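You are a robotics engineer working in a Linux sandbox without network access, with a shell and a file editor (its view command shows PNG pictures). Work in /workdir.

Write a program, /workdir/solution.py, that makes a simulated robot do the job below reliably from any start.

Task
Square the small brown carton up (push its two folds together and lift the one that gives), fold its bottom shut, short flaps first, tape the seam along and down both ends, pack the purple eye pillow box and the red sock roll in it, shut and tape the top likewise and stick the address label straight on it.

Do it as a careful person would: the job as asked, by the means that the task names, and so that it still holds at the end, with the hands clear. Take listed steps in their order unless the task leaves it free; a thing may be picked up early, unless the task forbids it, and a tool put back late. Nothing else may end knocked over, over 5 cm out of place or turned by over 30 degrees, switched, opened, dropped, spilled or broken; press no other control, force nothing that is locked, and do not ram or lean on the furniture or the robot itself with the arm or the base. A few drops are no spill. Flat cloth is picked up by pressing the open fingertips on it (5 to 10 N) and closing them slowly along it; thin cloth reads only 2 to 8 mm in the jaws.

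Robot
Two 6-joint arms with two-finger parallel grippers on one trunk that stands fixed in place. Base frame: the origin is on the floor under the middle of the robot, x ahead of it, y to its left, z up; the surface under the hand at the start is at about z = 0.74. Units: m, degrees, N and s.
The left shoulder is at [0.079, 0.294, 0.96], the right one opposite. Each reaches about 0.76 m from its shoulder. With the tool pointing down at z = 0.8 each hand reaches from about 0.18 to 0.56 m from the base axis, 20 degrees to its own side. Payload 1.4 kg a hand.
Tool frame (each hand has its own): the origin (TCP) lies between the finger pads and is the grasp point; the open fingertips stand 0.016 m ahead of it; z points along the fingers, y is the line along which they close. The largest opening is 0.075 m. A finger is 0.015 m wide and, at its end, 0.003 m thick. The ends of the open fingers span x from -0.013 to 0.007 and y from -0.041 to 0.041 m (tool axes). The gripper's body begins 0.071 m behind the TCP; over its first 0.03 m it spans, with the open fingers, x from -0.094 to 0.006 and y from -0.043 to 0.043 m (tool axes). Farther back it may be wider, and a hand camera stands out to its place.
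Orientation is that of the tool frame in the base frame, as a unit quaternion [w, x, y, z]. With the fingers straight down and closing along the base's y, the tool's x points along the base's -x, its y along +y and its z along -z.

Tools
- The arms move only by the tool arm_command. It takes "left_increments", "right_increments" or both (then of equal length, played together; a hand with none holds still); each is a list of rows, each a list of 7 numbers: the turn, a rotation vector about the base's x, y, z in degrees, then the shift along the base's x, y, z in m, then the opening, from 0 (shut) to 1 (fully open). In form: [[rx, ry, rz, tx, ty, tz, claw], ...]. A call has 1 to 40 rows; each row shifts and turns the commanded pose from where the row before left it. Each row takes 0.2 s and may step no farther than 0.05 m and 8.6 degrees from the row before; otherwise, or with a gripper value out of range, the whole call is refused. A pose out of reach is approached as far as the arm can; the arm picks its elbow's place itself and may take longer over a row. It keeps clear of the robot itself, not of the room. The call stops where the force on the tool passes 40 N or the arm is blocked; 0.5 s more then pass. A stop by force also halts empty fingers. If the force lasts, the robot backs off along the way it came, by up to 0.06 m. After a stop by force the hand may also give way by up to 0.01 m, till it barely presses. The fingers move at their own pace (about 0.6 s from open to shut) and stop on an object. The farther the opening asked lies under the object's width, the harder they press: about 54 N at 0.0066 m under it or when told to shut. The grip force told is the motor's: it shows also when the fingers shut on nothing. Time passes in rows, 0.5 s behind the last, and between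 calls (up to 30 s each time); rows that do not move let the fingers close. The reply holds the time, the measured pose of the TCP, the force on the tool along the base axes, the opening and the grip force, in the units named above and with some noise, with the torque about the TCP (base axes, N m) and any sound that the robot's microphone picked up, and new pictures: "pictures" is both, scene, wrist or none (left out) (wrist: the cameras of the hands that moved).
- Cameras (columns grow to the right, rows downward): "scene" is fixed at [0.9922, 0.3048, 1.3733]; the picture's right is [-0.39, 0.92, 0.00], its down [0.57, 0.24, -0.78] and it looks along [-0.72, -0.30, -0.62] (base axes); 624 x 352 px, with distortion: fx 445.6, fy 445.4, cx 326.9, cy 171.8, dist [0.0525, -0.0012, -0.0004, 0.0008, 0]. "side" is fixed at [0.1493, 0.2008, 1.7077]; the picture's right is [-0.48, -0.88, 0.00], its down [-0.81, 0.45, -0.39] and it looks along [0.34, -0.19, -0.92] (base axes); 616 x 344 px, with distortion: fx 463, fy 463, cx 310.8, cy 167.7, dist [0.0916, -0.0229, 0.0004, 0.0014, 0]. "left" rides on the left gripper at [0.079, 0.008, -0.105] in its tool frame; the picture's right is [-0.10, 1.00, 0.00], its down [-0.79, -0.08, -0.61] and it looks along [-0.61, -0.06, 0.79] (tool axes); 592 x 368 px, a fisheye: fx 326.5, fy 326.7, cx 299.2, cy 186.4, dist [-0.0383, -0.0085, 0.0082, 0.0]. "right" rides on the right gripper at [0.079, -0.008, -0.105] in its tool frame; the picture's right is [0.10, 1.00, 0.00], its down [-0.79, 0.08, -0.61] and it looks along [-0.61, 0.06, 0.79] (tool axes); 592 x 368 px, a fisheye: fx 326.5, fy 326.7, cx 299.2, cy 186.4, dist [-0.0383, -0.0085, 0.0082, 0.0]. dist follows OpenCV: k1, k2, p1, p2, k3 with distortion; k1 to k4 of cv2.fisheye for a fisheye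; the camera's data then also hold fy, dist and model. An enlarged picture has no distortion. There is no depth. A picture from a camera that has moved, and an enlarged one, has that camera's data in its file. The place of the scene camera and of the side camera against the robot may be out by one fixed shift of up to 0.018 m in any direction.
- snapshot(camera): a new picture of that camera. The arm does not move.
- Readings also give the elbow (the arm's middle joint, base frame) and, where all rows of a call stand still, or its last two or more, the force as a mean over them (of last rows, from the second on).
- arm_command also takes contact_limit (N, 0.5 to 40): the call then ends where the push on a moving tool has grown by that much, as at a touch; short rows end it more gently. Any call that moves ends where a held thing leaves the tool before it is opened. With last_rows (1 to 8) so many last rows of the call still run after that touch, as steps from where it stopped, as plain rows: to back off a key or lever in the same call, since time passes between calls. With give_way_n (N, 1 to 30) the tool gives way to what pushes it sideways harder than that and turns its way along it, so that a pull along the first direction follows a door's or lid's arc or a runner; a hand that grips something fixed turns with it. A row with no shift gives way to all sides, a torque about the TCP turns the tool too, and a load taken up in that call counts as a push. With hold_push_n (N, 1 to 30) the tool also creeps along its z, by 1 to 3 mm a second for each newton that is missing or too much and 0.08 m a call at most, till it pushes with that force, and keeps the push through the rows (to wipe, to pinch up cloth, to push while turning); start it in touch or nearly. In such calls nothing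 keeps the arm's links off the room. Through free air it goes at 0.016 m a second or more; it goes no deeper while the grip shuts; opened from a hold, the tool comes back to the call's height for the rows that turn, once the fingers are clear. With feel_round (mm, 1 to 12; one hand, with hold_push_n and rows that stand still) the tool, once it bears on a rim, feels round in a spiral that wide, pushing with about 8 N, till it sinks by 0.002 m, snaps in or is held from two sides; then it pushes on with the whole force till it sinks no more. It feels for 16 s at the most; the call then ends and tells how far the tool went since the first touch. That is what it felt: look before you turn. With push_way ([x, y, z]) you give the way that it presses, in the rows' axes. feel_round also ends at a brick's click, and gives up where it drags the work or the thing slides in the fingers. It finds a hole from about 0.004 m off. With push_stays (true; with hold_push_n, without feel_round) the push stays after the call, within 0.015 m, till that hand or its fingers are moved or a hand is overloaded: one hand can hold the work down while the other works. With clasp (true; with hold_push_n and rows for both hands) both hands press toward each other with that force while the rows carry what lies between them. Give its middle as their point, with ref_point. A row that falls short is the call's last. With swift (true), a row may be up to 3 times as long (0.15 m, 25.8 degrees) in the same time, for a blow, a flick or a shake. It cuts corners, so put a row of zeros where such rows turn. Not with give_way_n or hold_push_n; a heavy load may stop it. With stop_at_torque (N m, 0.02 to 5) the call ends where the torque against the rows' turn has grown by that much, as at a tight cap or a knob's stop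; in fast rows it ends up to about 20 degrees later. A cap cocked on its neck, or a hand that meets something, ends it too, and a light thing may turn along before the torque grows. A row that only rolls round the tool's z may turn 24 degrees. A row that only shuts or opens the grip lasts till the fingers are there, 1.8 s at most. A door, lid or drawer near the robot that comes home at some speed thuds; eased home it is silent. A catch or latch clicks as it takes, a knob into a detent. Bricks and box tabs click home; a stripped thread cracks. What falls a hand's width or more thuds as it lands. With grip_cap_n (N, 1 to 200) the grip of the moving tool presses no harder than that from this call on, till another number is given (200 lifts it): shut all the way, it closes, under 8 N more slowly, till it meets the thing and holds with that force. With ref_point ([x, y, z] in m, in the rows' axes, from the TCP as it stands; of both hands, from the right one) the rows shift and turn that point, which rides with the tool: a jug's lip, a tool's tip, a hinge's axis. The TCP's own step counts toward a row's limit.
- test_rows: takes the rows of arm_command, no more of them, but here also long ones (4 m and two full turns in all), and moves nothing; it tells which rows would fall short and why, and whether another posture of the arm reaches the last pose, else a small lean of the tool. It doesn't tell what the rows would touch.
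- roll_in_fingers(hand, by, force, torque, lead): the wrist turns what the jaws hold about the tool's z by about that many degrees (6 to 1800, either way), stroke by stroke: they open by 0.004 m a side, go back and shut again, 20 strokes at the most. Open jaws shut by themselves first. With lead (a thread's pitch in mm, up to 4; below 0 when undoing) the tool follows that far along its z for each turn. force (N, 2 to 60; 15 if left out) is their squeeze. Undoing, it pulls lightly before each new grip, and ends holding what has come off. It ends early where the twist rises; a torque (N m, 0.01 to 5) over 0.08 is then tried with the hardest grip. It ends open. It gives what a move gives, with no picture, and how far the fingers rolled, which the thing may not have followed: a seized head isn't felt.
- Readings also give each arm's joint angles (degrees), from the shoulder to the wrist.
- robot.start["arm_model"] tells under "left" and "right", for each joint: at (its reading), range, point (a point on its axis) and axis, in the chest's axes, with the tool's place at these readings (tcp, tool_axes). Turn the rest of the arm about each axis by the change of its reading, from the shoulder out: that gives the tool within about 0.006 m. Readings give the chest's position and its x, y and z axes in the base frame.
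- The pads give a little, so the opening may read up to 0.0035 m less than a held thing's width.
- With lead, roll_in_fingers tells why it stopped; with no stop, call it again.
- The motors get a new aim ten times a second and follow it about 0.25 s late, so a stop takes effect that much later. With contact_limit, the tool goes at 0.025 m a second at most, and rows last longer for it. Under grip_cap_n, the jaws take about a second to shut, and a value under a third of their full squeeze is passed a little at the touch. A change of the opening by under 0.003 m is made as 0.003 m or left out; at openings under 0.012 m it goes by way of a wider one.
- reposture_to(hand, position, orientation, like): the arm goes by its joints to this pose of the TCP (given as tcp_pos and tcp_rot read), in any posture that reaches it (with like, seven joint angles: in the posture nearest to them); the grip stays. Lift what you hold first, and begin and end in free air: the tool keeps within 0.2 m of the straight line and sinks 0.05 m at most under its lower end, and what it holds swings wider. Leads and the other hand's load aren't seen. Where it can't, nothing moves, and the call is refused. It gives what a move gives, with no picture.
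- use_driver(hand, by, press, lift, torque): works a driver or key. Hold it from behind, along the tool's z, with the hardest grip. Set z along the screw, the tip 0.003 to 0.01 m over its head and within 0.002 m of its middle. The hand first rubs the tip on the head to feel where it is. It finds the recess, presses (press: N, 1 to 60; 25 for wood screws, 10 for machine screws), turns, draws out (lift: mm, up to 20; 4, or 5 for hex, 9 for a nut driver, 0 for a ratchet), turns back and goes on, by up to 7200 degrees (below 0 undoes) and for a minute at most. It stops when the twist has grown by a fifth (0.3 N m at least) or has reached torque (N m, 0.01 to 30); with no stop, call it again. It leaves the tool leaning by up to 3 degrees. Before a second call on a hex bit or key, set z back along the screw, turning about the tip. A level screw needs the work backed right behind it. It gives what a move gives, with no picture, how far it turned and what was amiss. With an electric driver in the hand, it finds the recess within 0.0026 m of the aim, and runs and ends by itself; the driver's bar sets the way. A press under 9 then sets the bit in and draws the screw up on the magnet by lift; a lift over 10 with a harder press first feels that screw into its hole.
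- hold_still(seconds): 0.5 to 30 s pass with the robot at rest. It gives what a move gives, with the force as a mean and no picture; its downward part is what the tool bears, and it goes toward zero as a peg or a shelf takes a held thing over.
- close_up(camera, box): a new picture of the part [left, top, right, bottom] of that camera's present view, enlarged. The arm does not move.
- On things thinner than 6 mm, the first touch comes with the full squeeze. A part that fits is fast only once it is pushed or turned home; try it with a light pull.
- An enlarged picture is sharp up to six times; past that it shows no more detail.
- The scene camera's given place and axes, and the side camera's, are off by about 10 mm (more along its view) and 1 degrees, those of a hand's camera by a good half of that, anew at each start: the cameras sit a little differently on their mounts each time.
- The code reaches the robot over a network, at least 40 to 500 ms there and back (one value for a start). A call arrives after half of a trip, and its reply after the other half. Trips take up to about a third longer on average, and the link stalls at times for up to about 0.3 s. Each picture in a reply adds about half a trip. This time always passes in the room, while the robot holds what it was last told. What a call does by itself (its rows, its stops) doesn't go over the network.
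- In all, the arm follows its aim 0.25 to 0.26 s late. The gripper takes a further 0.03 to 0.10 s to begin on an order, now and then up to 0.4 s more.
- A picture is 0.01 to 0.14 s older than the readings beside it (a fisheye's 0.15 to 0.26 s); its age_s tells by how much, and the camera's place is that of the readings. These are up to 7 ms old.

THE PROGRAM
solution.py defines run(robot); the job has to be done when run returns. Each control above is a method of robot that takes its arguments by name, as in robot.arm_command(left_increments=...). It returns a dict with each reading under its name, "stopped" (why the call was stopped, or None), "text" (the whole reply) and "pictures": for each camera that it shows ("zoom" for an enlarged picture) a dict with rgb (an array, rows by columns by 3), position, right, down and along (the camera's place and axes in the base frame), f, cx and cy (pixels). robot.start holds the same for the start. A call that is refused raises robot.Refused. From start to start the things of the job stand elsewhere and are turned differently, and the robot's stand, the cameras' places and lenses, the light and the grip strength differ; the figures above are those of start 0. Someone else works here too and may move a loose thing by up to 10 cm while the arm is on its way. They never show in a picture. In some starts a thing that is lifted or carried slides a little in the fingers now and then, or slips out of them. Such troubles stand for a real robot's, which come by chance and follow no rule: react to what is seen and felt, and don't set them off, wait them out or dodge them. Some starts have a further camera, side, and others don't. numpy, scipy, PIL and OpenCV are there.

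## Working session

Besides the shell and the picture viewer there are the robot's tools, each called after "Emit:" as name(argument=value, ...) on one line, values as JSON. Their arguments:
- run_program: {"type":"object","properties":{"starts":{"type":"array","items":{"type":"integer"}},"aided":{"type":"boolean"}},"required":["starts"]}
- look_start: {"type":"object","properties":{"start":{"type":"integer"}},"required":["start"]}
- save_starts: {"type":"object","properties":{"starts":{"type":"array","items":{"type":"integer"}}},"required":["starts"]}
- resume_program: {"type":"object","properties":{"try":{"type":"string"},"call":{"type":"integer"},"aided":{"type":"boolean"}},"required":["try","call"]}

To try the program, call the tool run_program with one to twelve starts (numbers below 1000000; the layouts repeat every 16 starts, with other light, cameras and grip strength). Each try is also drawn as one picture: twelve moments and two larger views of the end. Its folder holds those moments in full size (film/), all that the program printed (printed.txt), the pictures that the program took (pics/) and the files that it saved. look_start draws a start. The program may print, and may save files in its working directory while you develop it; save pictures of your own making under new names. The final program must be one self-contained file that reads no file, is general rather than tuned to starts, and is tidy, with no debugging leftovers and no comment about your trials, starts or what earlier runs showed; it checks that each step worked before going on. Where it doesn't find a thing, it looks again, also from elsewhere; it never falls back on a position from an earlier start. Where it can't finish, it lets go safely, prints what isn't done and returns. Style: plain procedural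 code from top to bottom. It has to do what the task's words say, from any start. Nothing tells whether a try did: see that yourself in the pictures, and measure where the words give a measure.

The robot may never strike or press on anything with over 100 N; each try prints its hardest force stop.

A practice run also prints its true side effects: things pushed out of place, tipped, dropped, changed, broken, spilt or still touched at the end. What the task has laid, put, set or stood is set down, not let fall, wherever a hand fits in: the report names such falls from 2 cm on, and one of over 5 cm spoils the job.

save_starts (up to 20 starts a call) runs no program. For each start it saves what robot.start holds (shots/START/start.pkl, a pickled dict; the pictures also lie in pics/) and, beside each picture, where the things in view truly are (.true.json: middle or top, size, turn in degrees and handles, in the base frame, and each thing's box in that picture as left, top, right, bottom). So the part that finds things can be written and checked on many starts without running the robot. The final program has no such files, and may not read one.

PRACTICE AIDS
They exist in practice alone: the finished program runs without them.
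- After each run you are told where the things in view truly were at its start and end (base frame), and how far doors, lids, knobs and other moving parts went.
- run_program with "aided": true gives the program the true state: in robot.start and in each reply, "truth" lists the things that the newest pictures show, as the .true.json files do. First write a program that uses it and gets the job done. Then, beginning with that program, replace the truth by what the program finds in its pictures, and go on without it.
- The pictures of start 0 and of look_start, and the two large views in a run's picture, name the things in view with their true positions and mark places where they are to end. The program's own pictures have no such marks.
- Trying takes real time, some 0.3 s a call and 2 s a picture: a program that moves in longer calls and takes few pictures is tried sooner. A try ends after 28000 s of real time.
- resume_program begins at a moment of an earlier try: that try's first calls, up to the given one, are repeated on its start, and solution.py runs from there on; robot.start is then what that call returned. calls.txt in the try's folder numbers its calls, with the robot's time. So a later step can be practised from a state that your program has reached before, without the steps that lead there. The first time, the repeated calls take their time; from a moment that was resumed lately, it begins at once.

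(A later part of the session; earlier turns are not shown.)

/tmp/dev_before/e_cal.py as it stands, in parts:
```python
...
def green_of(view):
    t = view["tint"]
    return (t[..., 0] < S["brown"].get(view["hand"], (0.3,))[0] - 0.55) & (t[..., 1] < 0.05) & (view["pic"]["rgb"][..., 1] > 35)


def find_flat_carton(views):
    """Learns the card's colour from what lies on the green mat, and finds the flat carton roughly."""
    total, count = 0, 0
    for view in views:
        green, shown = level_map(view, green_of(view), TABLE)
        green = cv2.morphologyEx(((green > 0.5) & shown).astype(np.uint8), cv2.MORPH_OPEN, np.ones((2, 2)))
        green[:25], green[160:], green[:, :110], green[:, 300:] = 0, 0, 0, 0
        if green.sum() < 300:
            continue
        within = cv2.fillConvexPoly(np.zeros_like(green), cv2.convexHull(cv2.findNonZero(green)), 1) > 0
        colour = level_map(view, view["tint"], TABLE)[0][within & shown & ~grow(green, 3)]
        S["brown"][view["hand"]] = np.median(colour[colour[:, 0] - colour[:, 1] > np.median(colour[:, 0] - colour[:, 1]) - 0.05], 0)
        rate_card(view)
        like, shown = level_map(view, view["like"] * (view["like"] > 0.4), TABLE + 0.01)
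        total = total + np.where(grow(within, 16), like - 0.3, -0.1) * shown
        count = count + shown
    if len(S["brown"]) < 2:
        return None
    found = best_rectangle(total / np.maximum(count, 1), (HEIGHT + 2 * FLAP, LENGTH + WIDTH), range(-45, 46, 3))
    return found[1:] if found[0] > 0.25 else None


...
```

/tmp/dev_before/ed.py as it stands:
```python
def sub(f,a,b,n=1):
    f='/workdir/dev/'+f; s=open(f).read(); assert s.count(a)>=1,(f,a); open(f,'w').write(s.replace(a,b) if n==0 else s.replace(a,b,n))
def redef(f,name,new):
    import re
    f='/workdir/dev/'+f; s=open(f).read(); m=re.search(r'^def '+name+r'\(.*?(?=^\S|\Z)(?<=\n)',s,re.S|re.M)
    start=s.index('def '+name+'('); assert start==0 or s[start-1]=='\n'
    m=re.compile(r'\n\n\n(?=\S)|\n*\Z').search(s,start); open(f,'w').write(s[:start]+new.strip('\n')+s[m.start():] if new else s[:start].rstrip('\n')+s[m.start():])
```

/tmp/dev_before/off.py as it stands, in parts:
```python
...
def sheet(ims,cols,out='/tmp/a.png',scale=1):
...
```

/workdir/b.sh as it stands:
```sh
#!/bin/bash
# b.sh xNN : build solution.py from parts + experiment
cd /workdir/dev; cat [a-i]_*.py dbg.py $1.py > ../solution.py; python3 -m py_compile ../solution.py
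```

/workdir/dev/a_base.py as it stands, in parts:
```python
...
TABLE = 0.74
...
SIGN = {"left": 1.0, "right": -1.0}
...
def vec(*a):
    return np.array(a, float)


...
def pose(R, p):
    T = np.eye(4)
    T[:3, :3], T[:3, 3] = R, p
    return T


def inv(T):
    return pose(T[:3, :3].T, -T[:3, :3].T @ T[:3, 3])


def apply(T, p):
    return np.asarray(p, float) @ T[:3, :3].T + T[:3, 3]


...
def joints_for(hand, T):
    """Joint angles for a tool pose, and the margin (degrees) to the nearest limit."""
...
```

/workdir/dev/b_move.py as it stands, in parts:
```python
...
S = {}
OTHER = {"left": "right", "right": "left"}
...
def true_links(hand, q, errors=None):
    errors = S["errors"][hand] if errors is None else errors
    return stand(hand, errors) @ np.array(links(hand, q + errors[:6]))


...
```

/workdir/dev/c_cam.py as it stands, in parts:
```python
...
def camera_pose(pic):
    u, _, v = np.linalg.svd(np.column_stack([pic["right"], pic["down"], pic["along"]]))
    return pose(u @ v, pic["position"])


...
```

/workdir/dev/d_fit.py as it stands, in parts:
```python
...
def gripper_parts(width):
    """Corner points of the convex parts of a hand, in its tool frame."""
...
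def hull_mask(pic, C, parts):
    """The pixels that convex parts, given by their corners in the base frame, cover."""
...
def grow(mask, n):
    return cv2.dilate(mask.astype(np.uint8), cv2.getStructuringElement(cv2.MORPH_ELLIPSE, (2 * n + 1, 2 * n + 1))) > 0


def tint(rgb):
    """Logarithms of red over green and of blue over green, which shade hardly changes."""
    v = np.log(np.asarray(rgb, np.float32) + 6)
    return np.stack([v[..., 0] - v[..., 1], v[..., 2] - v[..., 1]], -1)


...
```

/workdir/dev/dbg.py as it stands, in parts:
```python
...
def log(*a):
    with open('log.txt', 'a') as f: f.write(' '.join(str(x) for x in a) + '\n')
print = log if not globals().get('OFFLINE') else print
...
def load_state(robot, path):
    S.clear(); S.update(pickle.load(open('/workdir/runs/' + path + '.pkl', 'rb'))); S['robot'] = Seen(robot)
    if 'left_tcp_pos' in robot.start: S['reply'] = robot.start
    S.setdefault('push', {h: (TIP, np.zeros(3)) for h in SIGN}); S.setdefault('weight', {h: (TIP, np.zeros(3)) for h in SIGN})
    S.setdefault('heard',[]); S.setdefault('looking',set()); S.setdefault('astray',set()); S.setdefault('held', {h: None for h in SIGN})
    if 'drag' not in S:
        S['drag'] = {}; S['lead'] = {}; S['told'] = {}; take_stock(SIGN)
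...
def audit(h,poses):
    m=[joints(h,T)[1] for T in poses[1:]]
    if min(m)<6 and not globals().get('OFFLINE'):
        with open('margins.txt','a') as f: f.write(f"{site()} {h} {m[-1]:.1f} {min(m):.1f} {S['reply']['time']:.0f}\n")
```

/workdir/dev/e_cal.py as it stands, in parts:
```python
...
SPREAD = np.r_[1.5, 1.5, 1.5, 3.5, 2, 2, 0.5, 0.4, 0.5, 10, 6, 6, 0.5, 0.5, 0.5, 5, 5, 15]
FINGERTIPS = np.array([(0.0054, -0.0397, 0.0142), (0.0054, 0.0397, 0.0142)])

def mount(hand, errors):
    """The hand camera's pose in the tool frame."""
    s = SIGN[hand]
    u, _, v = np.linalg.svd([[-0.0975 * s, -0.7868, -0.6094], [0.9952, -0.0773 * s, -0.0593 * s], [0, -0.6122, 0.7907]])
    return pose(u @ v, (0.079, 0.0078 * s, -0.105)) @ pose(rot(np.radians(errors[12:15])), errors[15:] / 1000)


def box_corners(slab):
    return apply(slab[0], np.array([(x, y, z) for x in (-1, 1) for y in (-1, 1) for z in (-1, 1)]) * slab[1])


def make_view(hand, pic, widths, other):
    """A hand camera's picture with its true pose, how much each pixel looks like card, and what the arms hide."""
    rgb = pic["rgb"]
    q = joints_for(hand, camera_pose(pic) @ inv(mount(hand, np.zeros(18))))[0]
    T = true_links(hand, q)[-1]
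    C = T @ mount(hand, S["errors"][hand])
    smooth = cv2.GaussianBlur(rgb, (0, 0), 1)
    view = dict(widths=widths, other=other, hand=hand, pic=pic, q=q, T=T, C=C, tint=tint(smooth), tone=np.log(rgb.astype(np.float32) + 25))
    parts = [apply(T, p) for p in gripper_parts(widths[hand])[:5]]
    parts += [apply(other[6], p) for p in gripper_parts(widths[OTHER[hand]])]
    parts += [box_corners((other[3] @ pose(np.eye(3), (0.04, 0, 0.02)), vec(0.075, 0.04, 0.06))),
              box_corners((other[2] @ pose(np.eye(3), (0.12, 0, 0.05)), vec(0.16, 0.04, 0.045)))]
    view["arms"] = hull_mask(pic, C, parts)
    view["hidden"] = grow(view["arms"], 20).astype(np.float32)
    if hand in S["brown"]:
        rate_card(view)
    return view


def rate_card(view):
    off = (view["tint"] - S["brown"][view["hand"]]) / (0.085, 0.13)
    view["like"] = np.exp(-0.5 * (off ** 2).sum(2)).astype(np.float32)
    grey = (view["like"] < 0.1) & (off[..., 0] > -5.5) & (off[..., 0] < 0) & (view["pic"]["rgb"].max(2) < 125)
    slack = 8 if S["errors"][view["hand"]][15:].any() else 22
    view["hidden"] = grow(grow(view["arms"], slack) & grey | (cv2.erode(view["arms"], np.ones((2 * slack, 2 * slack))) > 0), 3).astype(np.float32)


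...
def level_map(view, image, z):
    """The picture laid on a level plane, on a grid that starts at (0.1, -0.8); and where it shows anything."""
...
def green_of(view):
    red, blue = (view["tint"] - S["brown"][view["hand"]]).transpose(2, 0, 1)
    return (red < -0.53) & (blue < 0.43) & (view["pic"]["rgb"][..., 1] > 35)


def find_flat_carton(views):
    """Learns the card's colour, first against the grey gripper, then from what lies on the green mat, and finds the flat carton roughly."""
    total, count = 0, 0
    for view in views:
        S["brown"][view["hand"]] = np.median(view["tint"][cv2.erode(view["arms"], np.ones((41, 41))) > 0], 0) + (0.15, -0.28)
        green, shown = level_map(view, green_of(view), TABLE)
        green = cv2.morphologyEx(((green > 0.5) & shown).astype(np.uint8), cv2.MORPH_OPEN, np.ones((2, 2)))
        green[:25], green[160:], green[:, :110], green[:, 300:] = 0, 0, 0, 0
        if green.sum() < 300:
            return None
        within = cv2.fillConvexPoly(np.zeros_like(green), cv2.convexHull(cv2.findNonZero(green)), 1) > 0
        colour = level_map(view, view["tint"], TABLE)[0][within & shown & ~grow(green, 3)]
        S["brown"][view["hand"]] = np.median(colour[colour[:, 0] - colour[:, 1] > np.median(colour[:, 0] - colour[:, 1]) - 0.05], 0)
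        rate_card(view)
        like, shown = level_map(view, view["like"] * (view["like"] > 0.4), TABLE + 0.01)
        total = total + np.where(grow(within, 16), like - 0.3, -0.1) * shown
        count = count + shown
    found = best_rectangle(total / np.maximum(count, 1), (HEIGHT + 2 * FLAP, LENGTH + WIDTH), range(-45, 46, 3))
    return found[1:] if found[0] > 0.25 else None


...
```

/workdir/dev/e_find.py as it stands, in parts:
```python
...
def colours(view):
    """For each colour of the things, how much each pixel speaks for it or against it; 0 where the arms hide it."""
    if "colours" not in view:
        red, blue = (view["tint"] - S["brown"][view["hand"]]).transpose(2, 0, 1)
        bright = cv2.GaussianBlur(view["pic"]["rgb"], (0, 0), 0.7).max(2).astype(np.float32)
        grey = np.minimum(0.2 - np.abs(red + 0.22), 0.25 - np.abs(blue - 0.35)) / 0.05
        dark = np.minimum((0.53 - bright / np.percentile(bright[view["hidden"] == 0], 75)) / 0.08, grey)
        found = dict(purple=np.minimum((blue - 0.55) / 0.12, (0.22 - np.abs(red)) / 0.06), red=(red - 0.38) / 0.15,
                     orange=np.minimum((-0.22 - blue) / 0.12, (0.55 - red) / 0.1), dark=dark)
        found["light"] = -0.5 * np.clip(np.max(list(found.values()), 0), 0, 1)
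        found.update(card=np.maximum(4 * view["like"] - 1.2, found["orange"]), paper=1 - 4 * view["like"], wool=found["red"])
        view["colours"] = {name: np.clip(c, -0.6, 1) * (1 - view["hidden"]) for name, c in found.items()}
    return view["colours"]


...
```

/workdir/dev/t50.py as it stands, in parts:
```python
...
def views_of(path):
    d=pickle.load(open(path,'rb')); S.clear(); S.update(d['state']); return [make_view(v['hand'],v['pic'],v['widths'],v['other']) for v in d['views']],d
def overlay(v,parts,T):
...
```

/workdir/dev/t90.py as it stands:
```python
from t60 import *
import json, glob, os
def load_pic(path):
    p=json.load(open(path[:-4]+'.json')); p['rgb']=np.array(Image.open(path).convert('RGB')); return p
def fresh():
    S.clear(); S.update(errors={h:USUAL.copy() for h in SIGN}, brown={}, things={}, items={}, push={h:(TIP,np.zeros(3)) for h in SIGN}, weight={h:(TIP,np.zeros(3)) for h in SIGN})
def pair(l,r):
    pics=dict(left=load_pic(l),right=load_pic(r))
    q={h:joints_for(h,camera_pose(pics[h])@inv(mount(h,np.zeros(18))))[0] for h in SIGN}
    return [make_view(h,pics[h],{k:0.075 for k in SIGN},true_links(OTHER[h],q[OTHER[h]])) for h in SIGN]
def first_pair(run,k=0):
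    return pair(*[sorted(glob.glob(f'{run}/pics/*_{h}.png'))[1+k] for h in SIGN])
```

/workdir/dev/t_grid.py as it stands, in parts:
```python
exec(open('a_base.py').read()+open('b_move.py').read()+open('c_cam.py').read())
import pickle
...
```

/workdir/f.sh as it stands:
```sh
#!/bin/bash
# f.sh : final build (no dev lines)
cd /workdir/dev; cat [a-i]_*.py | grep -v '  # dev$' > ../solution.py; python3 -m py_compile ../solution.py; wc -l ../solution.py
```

View /tmp/m.png

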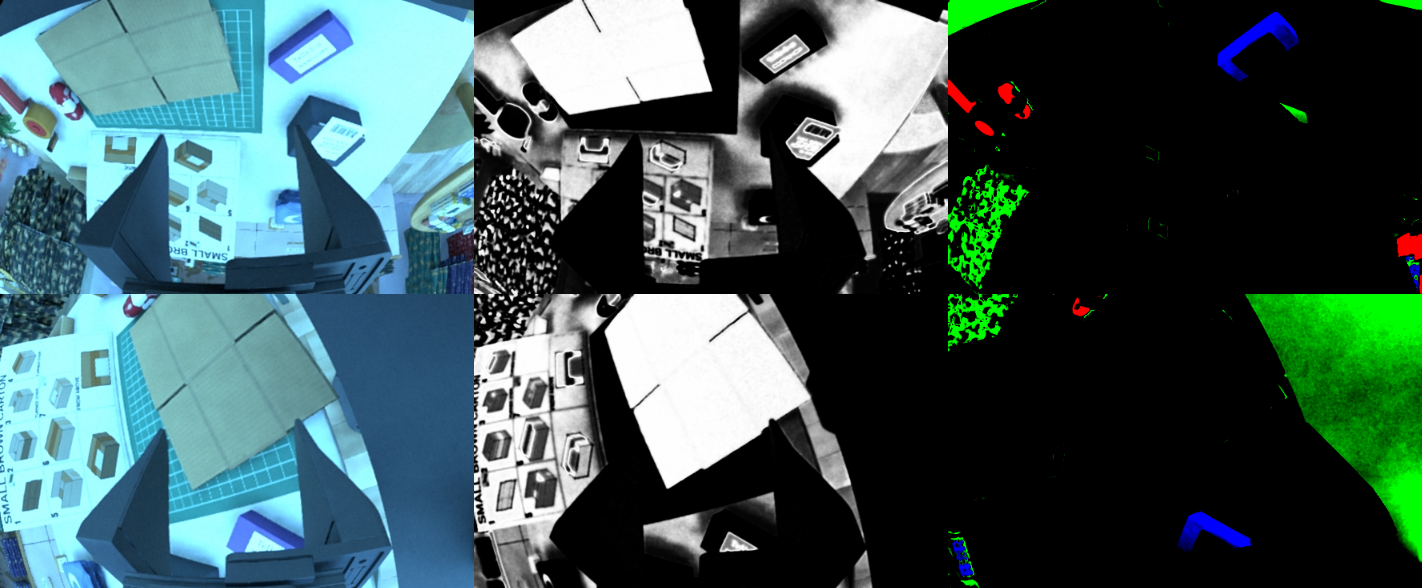

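```bash
cd /workdir; cp /tmp/e_cal_old.py dev/e_cal.py; cat > /tmp/e.py <<'E'
from ed import *
redef('e_cal.py','make_view','''
def balanced(hand, rgb, arms):
    """The picture without its camera's colour cast, which the grey gripper tells; overexposed channels are filled in as grey."""
    if hand not in S["grey"]:
        S["grey"][hand] = np.median(rgb[cv2.erode(arms, np.ones((41, 41))) > 0], 0) + 6
    level = (rgb + 6.0) * S["grey"][hand][1] / S["grey"][hand]
    filled = level + np.clip((rgb - 242.0) / 8, 0, 1) * (level.max(2, keepdims=True) - level)
    return (filled * GREY - 6).astype(np.float32)


def make_view(hand, pic, widths, other):
    """A hand camera's picture with its true pose, how much each pixel looks like card, and what the arms hide."""
    q = joints_for(hand, camera_pose(pic) @ inv(mount(hand, np.zeros(18))))[0]
    T = true_links(hand, q)[-1]
    C = T @ mount(hand, S["errors"][hand])
    parts = [apply(T, p) for p in gripper_parts(widths[hand])[:5]]
    parts += [apply(other[6], p) for p in gripper_parts(widths[OTHER[hand]])]
    parts += [box_corners((other[3] @ pose(np.eye(3), (0.04, 0, 0.02)), vec(0.075, 0.04, 0.06))),
              box_corners((other[2] @ pose(np.eye(3), (0.12, 0, 0.05)), vec(0.16, 0.04, 0.045)))]
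    arms = hull_mask(pic, C, parts)
    rgb = balanced(hand, pic["rgb"], arms)
    view = dict(hand=hand, pic=pic, q=q, C=C, arms=arms, rgb=rgb, tint=tint(cv2.GaussianBlur(rgb, (0, 0), 1)),
                tone=np.log(pic["rgb"].astype(np.float32) + 25), hidden=grow(arms, 20).astype(np.float32))
    view.update(widths=widths, other=other, T=T)  # dev
    if hand in S["brown"]:
        rate_card(view)
    return view
''')
sub('e_cal.py','''FINGERTIPS =''','''GREY, BROWN = vec(1.13, 1, 0.9), vec(0.27, -0.38)
FINGERTIPS =''')
sub('e_cal.py','''(view["pic"]["rgb"].max(2) < 125)''','''(view["rgb"].max(2) < 125)''')
sub('e_cal.py','''    t = view["tint"]
    return (t[..., 0] < S["brown"].get(view["hand"], (0.3,))[0] - 0.55) & (t[..., 1] < 0.05) & (view["pic"]["rgb"][..., 1] > 35)
''','''    red, blue = (view["tint"] - S["brown"].get(view["hand"], BROWN)).transpose(2, 0, 1)
    return (red < -0.53) & (blue < 0.43) & (view["rgb"][..., 1] > 35)
''')
sub('e_cal.py','''    total, count = 0, 0
    for view in views:
        green, shown = level_map(view, green_of(view), TABLE)
        green = cv2''','''    total, count, S["brown"] = 0, 0, {}
    for view in views:
        green, shown = level_map(view, green_of(view), TABLE)
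        green = cv2''')
sub('e_cal.py','''        if green.sum() < 300:
            continue
''','''        if green.sum() < 300:
            return None
''')
sub('e_cal.py','''    if len(S["brown"]) < 2:
        return None
''','')
sub('e_find.py','''cv2.GaussianBlur(view["pic"]["rgb"], (0, 0), 0.7).max(2).astype(np.float32)''','''cv2.GaussianBlur(view["rgb"], (0, 0), 0.7).max(2)''')
sub('b_move.py','brown={},','grey={}, brown={},')
sub('t90.py','brown={},','brown={}, grey={},')
E
./py.sh /tmp/e.py; grep -n '\["T"\]' dev/[a-i]_*.py | grep -v 'carton"\]\["T"\]' ; grep -n '"widths"\|"other"' dev/[a-i]_*.py; cat > /tmp/a.py <<'E'
from t90 import *
ims=[]
for run,l in (('126_start191','008'),('126_start191','024'),('126_start181',None)):
    run='/workdir/runs/'+run
    fresh(); S['errors']={h:np.zeros(18) for h in SIGN}
    vs=first_pair(run,0); print(find_flat_carton(vs),S['brown'],S['grey'])
    v=pair(f'{run}/pics/{l}_left.png',f'{run}/pics/009_right.png')[0] if l else vs[1]; c=colours(v)
    ims+=[np.clip(v['rgb']*0.7,0,255).astype(np.uint8),(v['like']*255).astype(np.uint8),np.dstack([(np.clip(c[k],0,1)*255).astype(np.uint8) for k in ('red','dark','purple')])]
sheet(ims,3,'/tmp/m.png',0.7)
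E
./py.sh /tmp/a.py
```

```text
dev/f_bits.py:88:    G = view["T"] @ inv(K)
dev/f_carton.py:8:    S["things"]["carton"] = carton_slabs(carton["T"], carton["skew"], carton["flaps"])
(np.float64(0.33999999999999997), np.float64(-0.028000000000000025), 15) {'left': array([ 0.3502, -0.4122], dtype=float32), 'right': array([ 0.2297, -0.4355], dtype=float32)} {'left': array([35., 65., 88.]), 'right': array([24., 19., 17.])}
(np.float64(0.33999999999999997), np.float64(-0.028000000000000025), 15) {'left': array([ 0.3502, -0.4122], dtype=float32), 'right': array([ 0.2297, -0.4355], dtype=float32)} {'left': array([35., 65., 88.]), 'right': array([24., 19., 17.])}
(np.float64(0.496), np.float64(-0.02400000000000002), -6) {'left': array([ 0.2495, -0.361 ], dtype=float32), 'right': array([ 0.2285, -0.3544], dtype=float32)} {'left': array([60., 52., 45.]), 'right': array([62., 52., 45.])}
```

View /tmp/m.png

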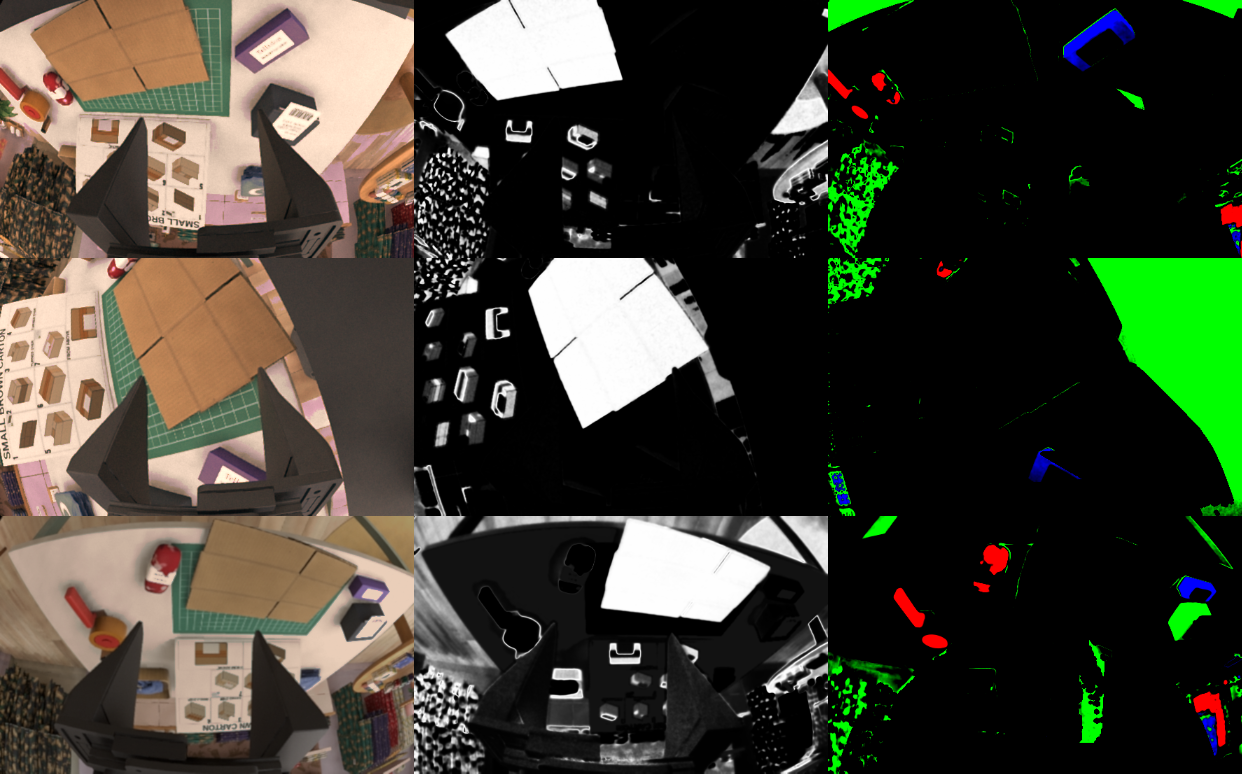

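```bash
cd /workdir; cat > /tmp/e.py <<'E'
from ed import *
sub('e_cal.py','q=q, C=C, arms=arms','q=q, T=T, C=C, arms=arms')
sub('e_cal.py','other=other, T=T)  # dev','other=other)  # dev')
sub('dbg.py','if min(m)<6 and','if min(m)<9 and')
sub('dbg.py',"    S.setdefault('heard',[]);","    S.setdefault('grey',{h:GREY*45 for h in SIGN}); S.setdefault('heard',[]);")
sub('t50.py',"S.update(d['state']);","S.update(d['state']); S.setdefault('grey',{h:GREY*45 for h in SIGN});")
E
./py.sh /tmp/e.py; cat dev/h_tape.py; sed -n '/== shut1/,/== tape1/p' runs/126_start179/log.txt | cut -c1-220; echo; sed -n '/== ready/,/== clear/p' runs/126_start190/log.txt | cut -c1-220
```

```text
# ---------------------------------------------------------------- taping

def gun_at(F, along, up, tilt, bank=0):
    """The gun's pose with its roller's middle at this place by the seam and its handle tilted forward."""
    R = turn(EY, tilt) @ turn(EX, bank) @ np.column_stack([-EZ, -EX, EY])
    return F @ at_tip(R, (along, 0, up), ROLLER)


def strokes(far):
    """The roller's places, the gun's tilts and the pushes (forward, down): to the first part of the top, and from there on."""
    first = [(-0.16, -0.02, far, 0, 0), (-0.145, -0.045, far, 0, 0), (-0.128, -0.045, far, 0, 0), (-0.128, -0.045, far, 4, 0)]
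    first += [(-0.128, z, far, 7, 0) for z in (-0.045, -0.033, -0.021, -0.01)]
    first += [(-0.128, -0.003, far + 5, 2, 0), (-0.122, 0.014, far / 2 - 5, 0, 0), (-0.1, 0.016, -10, 0, 0)]
    first += [(-0.1, 0.011, -10, 0, down) for down in (0, 4, 8)] + [(s, 0.01, -10, 0, 8) for s in (-0.088, -0.076, -0.064, -0.052)]
    rest = [(s, 0.008, tilt, 0, 8) for s, tilt in zip(np.arange(-0.04, 0.105, 0.018), (-10, -10, -5, 0, 5, 10, 16, 21, 26))]
    rest += [(0.1, 0.008, 28, 0, 4), (0.104, 0.014, 28, 0, 0), (0.138, 0.014, 28, 0, 0), (0.142, -0.006, 34, 0, 0)]
    rest += [(0.141, -0.024, 42, 0, 0), (0.133, -0.024, 50, 0, 0), (0.125, -0.024, 53, 0, 0)]
    rest += [(0.124, z, 53, -4, 0) for z in np.linspace(-0.024, -0.046 if upper_end() else -0.056, 4)]
    return first, rest


def plan_tape(F, H):
    """How well the seam at F can be taped; the gun's tilt at the far wall; the left hand's poses across the seam and beside it."""
    load, claws = S["load"]["right"], dict(S["claw"])
    S["load"]["right"], S["claw"]["right"] = balls_at("gun", inv(H)), 0.3

    def stroke(stages):
        poses = [gun_at(F, *stage[:3]) @ H for stage in stages]
        aims = [aim_at("right", T, GUN_WEIGHT * EZ, apply(inv(H), GUN_MIDDLE)) for T in poses]
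        return ease("right", poses, ("carton", "gun", "arm")), np.vstack([arm_at("right", T) for T in poses]), np.vstack(aims)

    def press(T, rise, force, right):
        rating = ease("left", [T, shifted(T, rise * EZ)], ("carton", "arm"))
        if rating < 0:
            return rating
        elbow = np.r_[true_links("left", joints("left", T)[0])[2][:3, 3], 0.068]
        left = np.vstack([arm_at("left", T), elbow])
        return min(rating, apart(left, right[1]) / 0.03, (apart(aim_at("left", T, -force * EZ), right[2]) - 0.025) / 0.035)

    def across(along, lean, roll):
        return F @ at_tip(turn(EY, lean) @ aim(-EZ, roll * EX), (along, 0, 0))

    def beside(along, lean, way, roll):
        return F @ at_tip(turn(EZ, way) @ turn(EX, lean) @ turn(EZ, roll) @ aim(-EZ, EX), (along, -0.058, 0.002))

    def worth(x):
        return min(press(beside(*x), 0.04, 15, rest), 0.8) - x[1] / 200 - abs(x[0]) * 2 + 0.3

    firsts = {far: stroke(strokes(far)[0][:2] + strokes(far)[0][5::4]) for far in (-50, -42, -34, -26)}
    far = max(firsts, key=lambda f: min(firsts[f][0], 0.6) - f / 200)
    S["claw"]["left"] = 0.6
    holding, x = max((press(across(*x), 0.075, 8, firsts[far]) - abs(x[0] - 0.05) * 5 - abs(x[1] - 20) / 200, x)
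                     for x in itertools.product((0.05, 0.065), range(10, 51, 8), (1, -1)))
    S["claw"]["left"] = 0.0
    stages = strokes(far)[1]
    rest = stroke(stages[:9:3] + stages[10:16] + [stages[-1], (*stages[-1][:2], 34)])
    rough = max(itertools.product((0, 0.04), (35, 50), (25, 50), range(0, 360, 30)), key=worth)
    pressing, y = climb(lambda y: worth((*rough[:2], *y)), rough[2:], (12, 15), 2)
    S["load"]["right"], S["claw"] = load, claws
    S["why"] = np.round([firsts[far][0], holding, rest[0], pressing, *rough[:2], *y, apart(arm_at("left", beside(*rough[:2], *y)), rest[1]), apart(aim_at("left", beside(*rough[:2], *y), -15 * EZ), rest[2])], 3)  # dev
    return min(firsts[far][0], holding, rest[0], pressing), far, across(*x), beside(*rough[:2], *y)


def hold_flaps(T):
    """Catches both long flaps with the left hand's open fingers and presses them shut."""
    def way(rise, claw):
        return shifted(T, rise * EZ), claw
    travel("left", *way(0.075, 1.0), exact=True)
    follow({"left": way}, ((0.04, 1.0), (0.03, 0.9), (0.02, 0.8), (0.01, 0.7), (0.005, 0.65), (0, 0.6), (-0.003, 0.6), (-0.003, 0.6)))
    S["carton"]["flaps"][4 * upper_end():][:4] = 90
    note_carton()


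def tape_seam():
    """Holds the long flaps shut and runs the gun up one end wall, along the seam and down the other, where it cuts the tape."""
    H, F = gun_grip(1, 15), seam()
    rating, far, across, beside = plan_tape(F, H)
    print("tape", round(rating, 2), far, S["why"])  # dev
    if rating < -0.2:
        raise Trouble("the hands cannot reach along the seam")
    first, rest = strokes(far)
    travel("right", rest_pose("right"))
    hold_flaps(across)
    take("gun", lambda: best_grip("gun", [S["items"]["gun"]], [gun_grip(1, 15)]))
    travel("right", gun_at(F, *first[0][:3]) @ H, exact=True)
    H = shifted(check_grip("gun", 0.009), 0.002 * EZ - S["first shift"])

    def roll(along, up, tilt, forward=0, down=0):
        mend(["right"], 0.8)
        push("right", F[:3, :3] @ (forward, 0, -down), apply(inv(H), ROLLER))
        move({"right": gun_at(F, along, up, tilt) @ H}, step=0.006)

    def lift_left():
        push("left")
        move({"left": S["goal"]["left"]})
        relax(["left"])
        move({"left": shifted(S["goal"]["left"], 0.04 * EZ - 0.02 * F[:3, 1])})

    roll(*first[0])
    push("left", -8 * EZ)
    move({"left": S["goal"]["left"]})
    S["heard"] = []
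    for stage in first[1:]:
        roll(*stage)
    lift_left()
    travel("left", shifted(beside, 0.025 * EZ), 0.0, exact=True)
    move({"left": beside}, step=0.008)
    for force in (6, 12):
        mend(["left"], 0.8)
        push("left", -force * EZ)
        move({"left": beside})
    for stage in rest:
        if stage[4] == 4:
            push("left", -15 * EZ + 2 * F[:3, 0])
            move({"left": beside})
        roll(*stage)
    trace_gun(F, H, stage)  # dev
    for tilt in range(46, 21, -6):
        if S["heard"][-1:] != ["snap"]:
            stage = (*stage[:2], tilt)
            roll(*stage, -4)
    print("heard", S["heard"], stage)  # dev
    roll(0.145, *stage[1:3])
    relax(["right"])
    lift_left()
    travel("left", rest_pose("left"))
    put("gun", S["items"]["gun"])


def leg_contrast(view, end):
    """How much the middle of an end wall, just under the rim, differs from the card on both sides of it."""
    strips = (apply(seam(), block((end * (LENGTH / 2 + BOARD),), w + vec(-0.005, 0, 0.005), (-0.012, -0.018, -0.024))) for w in (0, -0.04, 0.04))
    tape, *card = (np.median(sample(view["tone"], project(view["pic"], view["C"], points)), 0) for points in strips)
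    return np.linalg.norm(tape - card, axis=1).min()


def tape_lies():
    """Whether the hands' cameras show tape all along the seam and down both end walls."""
    F = seam()
    far = watch("right", apply(F, (-LENGTH / 2, 0, -0.02)), 0.28, 40, 70)
    patches = [[("orange", block((s - 0.03, s + 0.03), (-0.012, 0.012), (0,)))] for s in (-0.07, 0, 0.07)]
    print("  tape seen", [(shows([view], patch, F), S["why"])[1] for patch in patches for view in S["views"]], leg_contrast(far, -1), leg_contrast(S["views"][0], 1)); S["far"] = far["pic"]["rgb"]; dump_views("t%d" % upper_end(), S["views"] + [far])  # dev
    along = all(any(shows([view], patch, F, 0.1) for view in S["views"] + [far]) for patch in patches)
    return along and leg_contrast(far, -1) > 0.022 and leg_contrast(S["views"][0], 1) > 0.08


def tape_end():
    """Brings the carton to where the arms reach along its seam, tapes it, and sees that the tape holds."""
    long = list(flap_pair(False).values())
    see_carton(free=long)
    if min(S["carton"]["flaps"][long]) < 28:
        fold_long()
    clear_bench(-0.1)
    bring(*S["places"]["top" if upper_end() else "bottom"], suits=lambda: plan_tape(seam(), gun_grip(1, 15))[0] > 0.45)
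    tape_seam()
    see_carton()
    if not tape_lies():
        raise Trouble("the tape does not lie along the seam and down both ends")
== shut1 t 459 real 150 call 297
10 see t 465 mid [ 0.421 -0.113  0.867] hd 39.3 sk 87.5 sh 0.62 [54 90 48 90] | off [2 1 0] 1.5 sk 87 [53 92 50 91]
tape 0.46 -50 [  0.668   0.97    1.035   0.464   0.04   50.     56.    330.      0.004   0.042]
gun [ 0.436 -0.469] 48 0.69/0.98 off [-3  4  0] -0.3 tilt 0
   shift 11 gun [-1. -2.] 0.97/0.46 [ 3. -4.  0.]
   shift 12 gun [ 2. -1.] 0.98/0.40 [ 3. -4.  0.]
took gun 1.03 0.0218 [1.  0.  1.5]
  slid gun [3. 0. 0.] 0.0218
  ! 364 546.0 heard: snap
[ 0.124 -0.056 53.    -4.     0.   ] roller [126.   0. -54.] g 53 F [ 2.  2. -2.] C [ 1.  3. -0.] [90. 90. 90. 90.] slip [ 2. -1.  1.]
heard ['rip', 'rip', 'rip', 'rip', 'rip', 'rip', 'rip', 'rip', 'snap'] (0.124, np.float64(-0.056), 53, -4, 0)
11 see t 601 mid [ 0.415 -0.118  0.867] hd 40.8 sk 87.5 sh 0.73 [90 90 90 90] | off [-2 -3  0] 0.3 sk 88 [90 90 90 90]
  tape seen ['1.00/1.00', '1.00/0.71', '0.05/1.00', '0.23/1.00', '-0.60/1.00', '-0.60/1.00'] 0.10724872 0.0443207
RETRY t 606 call 395 the tape does not lie along the seam and down both ends ['tape_end']
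== trouble1 395
12 see t 624 mid [ 0.413 -0.115  0.867] hd 43.0 sk 87.5 sh 0.50 [81 90 63 90] | off [-5  0  0] 1.9 sk 88 [90 90 90 90]
13 see t 633 mid [ 0.419 -0.115  0.867] hd 41.5 sk 87.5 sh 0.85 [87 90 87 90] | off [ 1 -1  0] 0.4 sk 88 [90 90 90 90]
tape 0.61 -50 [  0.609   0.97    1.037   0.754   0.04   50.     56.    322.5     0.      0.052]
gun [ 0.443 -0.47 ] 51 0.69/0.97 off [-3  1  0] 2.3 tilt 0
   shift 13 gun [-2.  2.] 0.88/0.46 [ 3. -1.  0.]
   shift 14 gun [0. 2.] 0.92/0.41 [ 3. -1.  0.]
took gun 1.03 0.0218 [-0.5  0.   4. ]
  slid gun [0. 0. 0.] 0.0218
[ 0.124 -0.056 53.    -4.     0.   ] roller [122.   1. -54.] g 53 F [ 5. -1. -1.] C [-1.  0. -0.] [90. 90. 90. 90.] slip [ 3. -1.  1.]
  ! 485 731.1 heard: snap
heard ['rip', 'rip', 'rip', 'rip', 'rip', 'rip', 'rip', 'rip', 'rip', 'rip', 'rip', 'rip', 'rip', 'rip', 'rip', 'rip', 'rip', 'snap'] (0.124, np.float64(-0.056), 40)
14 see t 766 mid [ 0.417 -0.119  0.867] hd 41.6 sk 87.5 sh 0.75 [90 90 90 90] | off [-2 -3  0] 0.2 sk 88 [90 90 90 90]
  tape seen ['1.00/1.00', '1.00/0.71', '1.00/1.00', '1.00/1.00', '1.00/1.00', '0.65/1.00'] 0.12796123 0.49102676
== tape1 t 771 real 241 call 502

== ready t 78 real 120 call 42
  spot gun 0.65 (array([ 0.46, -0.47]), 56)
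gun [ 0.536 -0.305] 17 0.70/0.91 off [ 0 -3  0] -0.4 tilt 0
   shift 1 gun [ 1. -2.] 0.89/0.79 [-0.  3.  0.]
   shift 2 gun [ 0. -0.] 0.91/0.70 [-0.  3.  0.]
took gun 1.03 0.0219 [0. 0. 0.]
  spot sock 0.69 (array([ 0.335, -0.32 ]), -3)
sock [ 0.413 -0.156] -2 0.55/1.00 off [0 1 0] 0.5 tilt 0
   shift 3 sock [ 2. -0.] 0.57/1.00 [0. 1. 0.]
   shift 4 sock [ 3. -2.] 0.58/1.00 [0. 1. 0.]
   shift 5 sock [3. 0.] 0.61/0.98 [2. 3. 0.]
took sock 0.74 0.0517 [3. 0. 0.]
== clear t 122 real 66 call 76
```

```bash
cd /workdir; cat dev/f_bits.py; cat proof.py
```

```text
# ---------------------------------------------------------------- taking things and putting them down

ROLLER, GUN_MIDDLE, GUN_WEIGHT = vec(0.141, -0.0495, 0), vec(0.025, 0, -0.005), 4.5
BAR = np.array([(x, 0, 0, 0.03) for x in (-0.042, -0.014, 0.014, 0.042)])
BALLS = dict(box=BAR, sock=BAR, gun=np.array(
    [(0.0355 + 0.03 * math.cos(a), 0.009 + 0.03 * math.sin(a), 0, 0.033) for a in np.arange(6) * math.pi / 3]
    + [(0.1, -0.025, 0, 0.03), (0.141, -0.0495, 0.012, 0.016), (0.141, -0.0495, -0.012, 0.016)]
    + [(x, -0.0165, 0, 0.02) for x in np.arange(-0.14, -0.02, 0.025)]))
HANDLE = [("red", block((-0.153, -0.029), (-0.0275, -0.0075), (-0.014, 0.014)))]
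JAWS = dict(box=(1.0, 0.051, 12), sock=(1.0, 0.047, 12), gun=(0.8, 0.022, 200))


def ease(hand, poses, skip=("carton", "table", "arm")):
    """How comfortably an arm follows these poses: below 0 it cannot, 1 is ample."""
    found = [joints(hand, T) for T in poses]
    margin = min(m for _, m in found)
    jump = max([np.abs(a[0] - b[0]).max() for a, b in zip(found, found[1:])], default=0)
    if margin < 4 or jump > 70:
        return min(margin - 4, 70 - jump) / 20 - 1
    return min((margin - 4) / 20, (min(clearance(hand, q, skip) for q, _ in found) - 0.005) / 0.02, 1) + margin / 1000


def balls_at(name, T):
    return np.c_[apply(T, BALLS[name][:, :3]), BALLS[name][:, 3]]


def gun_grip(side, lean, along=-0.045, deep=0.005):
    """The tool's pose in the gun's frame, with the camera towards the roller (side 1) or away from it."""
    return pose(aim(turn(EY, -lean) @ -EZ, side * EX), (along, -0.0165, -deep))


def bar_grip(end, tilt, offset=0.0):
    """The tool's pose in the frame of the box or the sock roll."""
    return pose(turn(EZ, 90 - 90 * end), (0, 0, 0)) @ at_tip(turn(EY, tilt) @ aim(-EZ, EX), (offset, 0, -0.002), vec(0, 0, 0.016))


def best_grip(name, places, grips=None):
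    """The grip that suits a thing best at all these places, with its rating."""
    hand = HANDS[name]
    if grips is None and name == "gun":
        grips = [gun_grip(-1, lean, -0.055, 0.004) for lean in (20, 5, 35)]
    elif grips is None:
        grips = [bar_grip(end, tilt, offset) for offset in (0, 0.02, -0.02, 0.04, -0.04) for tilt in (0, 15, -15, 30, -30) for end in (1, -1)]
    claw, S["claw"][hand], best = S["claw"][hand], JAWS[name][0], (-9, None)
    for n, K in enumerate(grips):
        if n < 10 or best[0] < 0.3:
            rating = min(ease(hand, [G @ K, backed(G @ K, 0.07)], ("table", "arm", name)) for G in places)
            best = max(best, (rating - (n % 10 + n // 10) / 100, K), key=lambda b: b[0])
    S["claw"][hand] = claw
    return best


def hold(name, K):
    """Notes that a hand holds a thing with this grip."""
    hand = HANDS[name]
    S["things"].pop(name, None)
    S["held"][hand], S["load"][hand] = (name, K), balls_at(name, inv(K))
    S["weight"][hand] = apply(inv(K), GUN_MIDDLE), GUN_WEIGHT * EZ * (name == "gun")


def unload(hand):
    S["held"][hand], S["load"][hand], S["weight"][hand] = None, None, (TIP, np.zeros(3))


def holds(name):
    return 0.6 < S["reply"][HANDS[name] + "_grip_width"] / JAWS[name][1] < 1.35


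def shift_seen(name, view, G):
    """How far from G, along its own axes, a picture from close by shows a thing; far off where it does not show."""
    parts = SHAPES[name] if name != "gun" else SHAPES["gun"][2:] + HANDLE
    x = climb(lambda x: likeness([view], parts, G @ pose(np.eye(3), (*x, 0)))[0], np.zeros(2), (0.012, 0.008), 5)[1]
    seen = shows([view], parts, G @ pose(np.eye(3), (*x, 0)), 0.2)
    tell_shift(name, view, G, x)  # dev
    return vec(*x, 0) if seen else np.ones(3)


def unmoved(name, glare=1.8):
    """Whether a thing still lies where it was seen; along the gun's shiny handle that shows less surely, by glare times."""
    return np.linalg.norm(shift_seen(name, look(HANDS[name]), S["items"][name]) / (glare if name == "gun" else 1, 1, 1)) < 0.014


def shift_held(name, K):
    """How far from its place for this grip the hand's camera sees the box or the sock roll, or the hub of the gun."""
    view = look(HANDS[name])
    G = view["T"] @ inv(K)
    if name != "gun":
        return shift_seen(name, view, G) * EX
    if K[0, 0] < 0:
        return np.zeros(3)
    return climb(lambda d: likeness([view], SHAPES["gun"][2:], G @ pose(np.eye(3), d))[0], np.zeros(3), (0.004, 0.002, 0.004), 4)[1] * (1, 0, 1)


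def check_grip(name, most):
    """Sees whether the held thing has slid or swung between the jaws, and notes and returns the grip as it is now."""
    K = S["held"][HANDS[name]][1]
    slid = shift_held(name, K) - S["first shift"]
    print("  slid", name, (slid * 1000).round(1), S["reply"][HANDS[name] + "_grip_width"])  # dev
    if holds(name) and np.linalg.norm(slid) < 0.12:
        sunk = np.clip(slid[2], -0.02, 0.02)
        swung = turn(EY, math.degrees(math.atan2(slid[2] - sunk, 0.085)))
        hold(name, pose(swung @ K[:3, :3], K[:3, 3] - (slid[0], 0, sunk)))
    if not holds(name) or np.linalg.norm(slid) > most:
        raise Trouble(f"the {name} has slipped in the fingers")
    return shifted(K, -slid)


def take(name, choose):
    """Picks a thing up from the table with the grip that choose() gives after its rating; returns that choice."""
    hand, (claw, _, force) = HANDS[name], JAWS[name]
    for _ in range(5):
        G = locate(name)
        choice = choose()
        rating, K = choice[:2]
        if rating < -0.3:
            raise Trouble(f"the {name} cannot be gripped where it lies")
        travel(hand, backed(G @ K, 0.07), claw, exact=True)
        if not unmoved(name):
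            continue
        move({hand: G @ K}, step=0.012)
        if unmoved(name, 4):
            settle({hand: G @ K})
            move({}, {hand: 0.0}, wait=6, grip_cap_n=force)
            S["first shift"] = shift_held(name, K)
            print(f"took {name} {rating:.2f}", S["reply"][hand + "_grip_width"], (S["first shift"] * 1000).round(1))  # dev
            if holds(name) and np.linalg.norm(S["first shift"]) < 0.014:
                hold(name, K)
                move({hand: shifted(G @ K, 0.06 * EZ)}, step=0.012)
                return choice
            move({}, {hand: claw}, wait=3, grip_cap_n=200)
        move({hand: backed(G @ K, 0.07)})
    raise Trouble(f"the {name} does not stay in the hand")


def put(name, G):
    """Sets the held thing down on the table at G."""
    hand = HANDS[name]
    T = G @ S["held"][hand][1]
    travel(hand, shifted(T, 0.05 * EZ), exact=True)
    if not holds(name):
        raise Trouble(f"the {name} is no longer in the hand")
    move({hand: shifted(T, 0.003 * EZ)}, step=0.01)
    unload(hand)
    note_item(name, G)
    move({hand: T}, wait=1)
    settle({hand: T}, 1, 0.003)
    move({}, {hand: JAWS[name][0]}, wait=3, grip_cap_n=200)
    move({hand: backed(T, 0.07)})


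def spot_rating(name, G, needed):
    """How well a thing lies at G: on the table, clear of the room that is needed, and easy to take again."""
    balls = balls_at(name, G)
    bearing = balls[:9]
    free = min(room(balls, needed + [s for other, thing in S["things"].items() if other not in (name, "carton") for s in thing]),
               bearing[:, 0].min() - (S["mat"][0] - 0.185), 0.61 - np.abs(bearing[:, 1] - S["mat"][1]).max())
    if free < 0:
        return free - 1
    if name == "gun":
        return min(free / 0.03, best_grip(name, [turn_about(G, -9), turn_about(G, 9)], [gun_grip(1, 15)])[0] + 0.15, 1)
    return min(free / 0.03, best_grip(name, [G], [bar_grip(end, tilt) for tilt in (15, -15) for end in (1, -1)])[0], 1)


def free_spot(name, needed):
    """The best place for a thing that is in the way, or for the gun to lie turned for the grip that tapes; or None."""
    A, best = S["items"][name], (0, None)
    yaws = range(48, 113, 8) if name == "gun" else heading(turn(EZ, 90) @ A[:3, :3]) + vec(0, 30, -30, 60, -60, 90)
    for x, y, yaw in itertools.product(np.arange(0.26, 0.64, 0.025), np.arange(0.22, 0.6, 0.025) * SIGN[HANDS[name]], yaws):
        G = pose(turn(EZ, yaw), (x, y, A[2, 3]))
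        if name != "gun" and G[:3, 0] @ A[:3, 0] < 0:
            G = turn_about(G, 180)
        cost = 0.6 * gap(A, G)[0] + gap(A, G)[1] / 900
        rating = min(spot_rating(name, G, needed), 0.8) if 0.8 - cost > best[0] else 0
        if rating - cost > best[0]:
            best = max(best, (min(rating, best_grip(name, [A, G])[0] + 0.2) - cost, G), key=lambda b: b[0])
    print("  spot", name, round(best[0], 2), best[1] is not None and (best[1][:2, 3].round(3), round(yaw_of(best[1]))))  # dev
    return best[1]


def carry(name, G):
    if G is None:
        raise Trouble(f"there is no place to move the {name} to")
    take(name, lambda: best_grip(name, [S["items"][name], G]))
    put(name, G)
"""proof.py RUN start... : montage of the pictures taken after each taping and after the label."""
import sys, glob, os
from PIL import Image, ImageDraw
run, starts = sys.argv[1], sys.argv[2:]
rows = []
for s in starts:
    d = f'runs/{run}_start{s}/pics/'
    pics = sorted((int(os.path.basename(f).split('_')[0]), os.path.basename(f)[:-4].split('_')[1]) for f in glob.glob(d + '*.png'))
    pics = [p for p in pics if p[0] > 0]
    tapes = [i for i in range(5, len(pics)) if pics[i][0] - pics[i - 1][0] >= 52 and all(p[1] == 'right' for p in pics[i - 4:i]) and pics[i][0] > 200]
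    last = max(i for i, p in enumerate(pics) if p[1] == 'left')
    lab = max(i for i in range(1, len(pics)) if pics[i][0] - pics[i - 1][0] >= 28 and pics[i - 1][1] == 'left' and pics[i][1] == 'left')
    print(s, [pics[i][0] for i in tapes], pics[lab][0])
    take = [tapes[0], tapes[0] + 2, tapes[-1], tapes[-1] + 2, lab + 1]
    rows.append([(s, d + '%03d_%s.png' % pics[i]) for i in take])
w, h = 340, 270
M = Image.new('RGB', (w * 5, h * len(rows)))
for r, row in enumerate(rows):
    for c, (s, f) in enumerate(row):
        im = Image.open(f).convert('RGB').crop((126, 0, 466, 270))
        dr = ImageDraw.Draw(im); dr.rectangle([0, 0, 170, 11], fill='black'); dr.text((1, 0), f"{s} {['bottom near','bottom far','top near','top far','label'][c]} {os.path.basename(f)[:-4]}", fill='yellow')
        M.paste(im, (c * w, r * h))
M.save(f'/tmp/proof_{starts[0]}.png')
```

```bash
cd /workdir; ./f.sh; python3 dev/lint.py; ./b.sh x50; echo STOP=9 >> solution.py; python3 -c "import ast;ast.parse(open('solution.py').read())"
```

```text
2516 ../solution.py
unused ['run'] dup []
undefined []
{'camera side': 2}
['print(f"Not done as asked: the label is on, but {abs(x[2]):.0f} degrees askew.")', 'print(f"Not done, as {why}: {\', \'.join(what for what, _ in STEPS[n:])}.")', 'print("Not done: taking the hands away.")']
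longest 150 0
```

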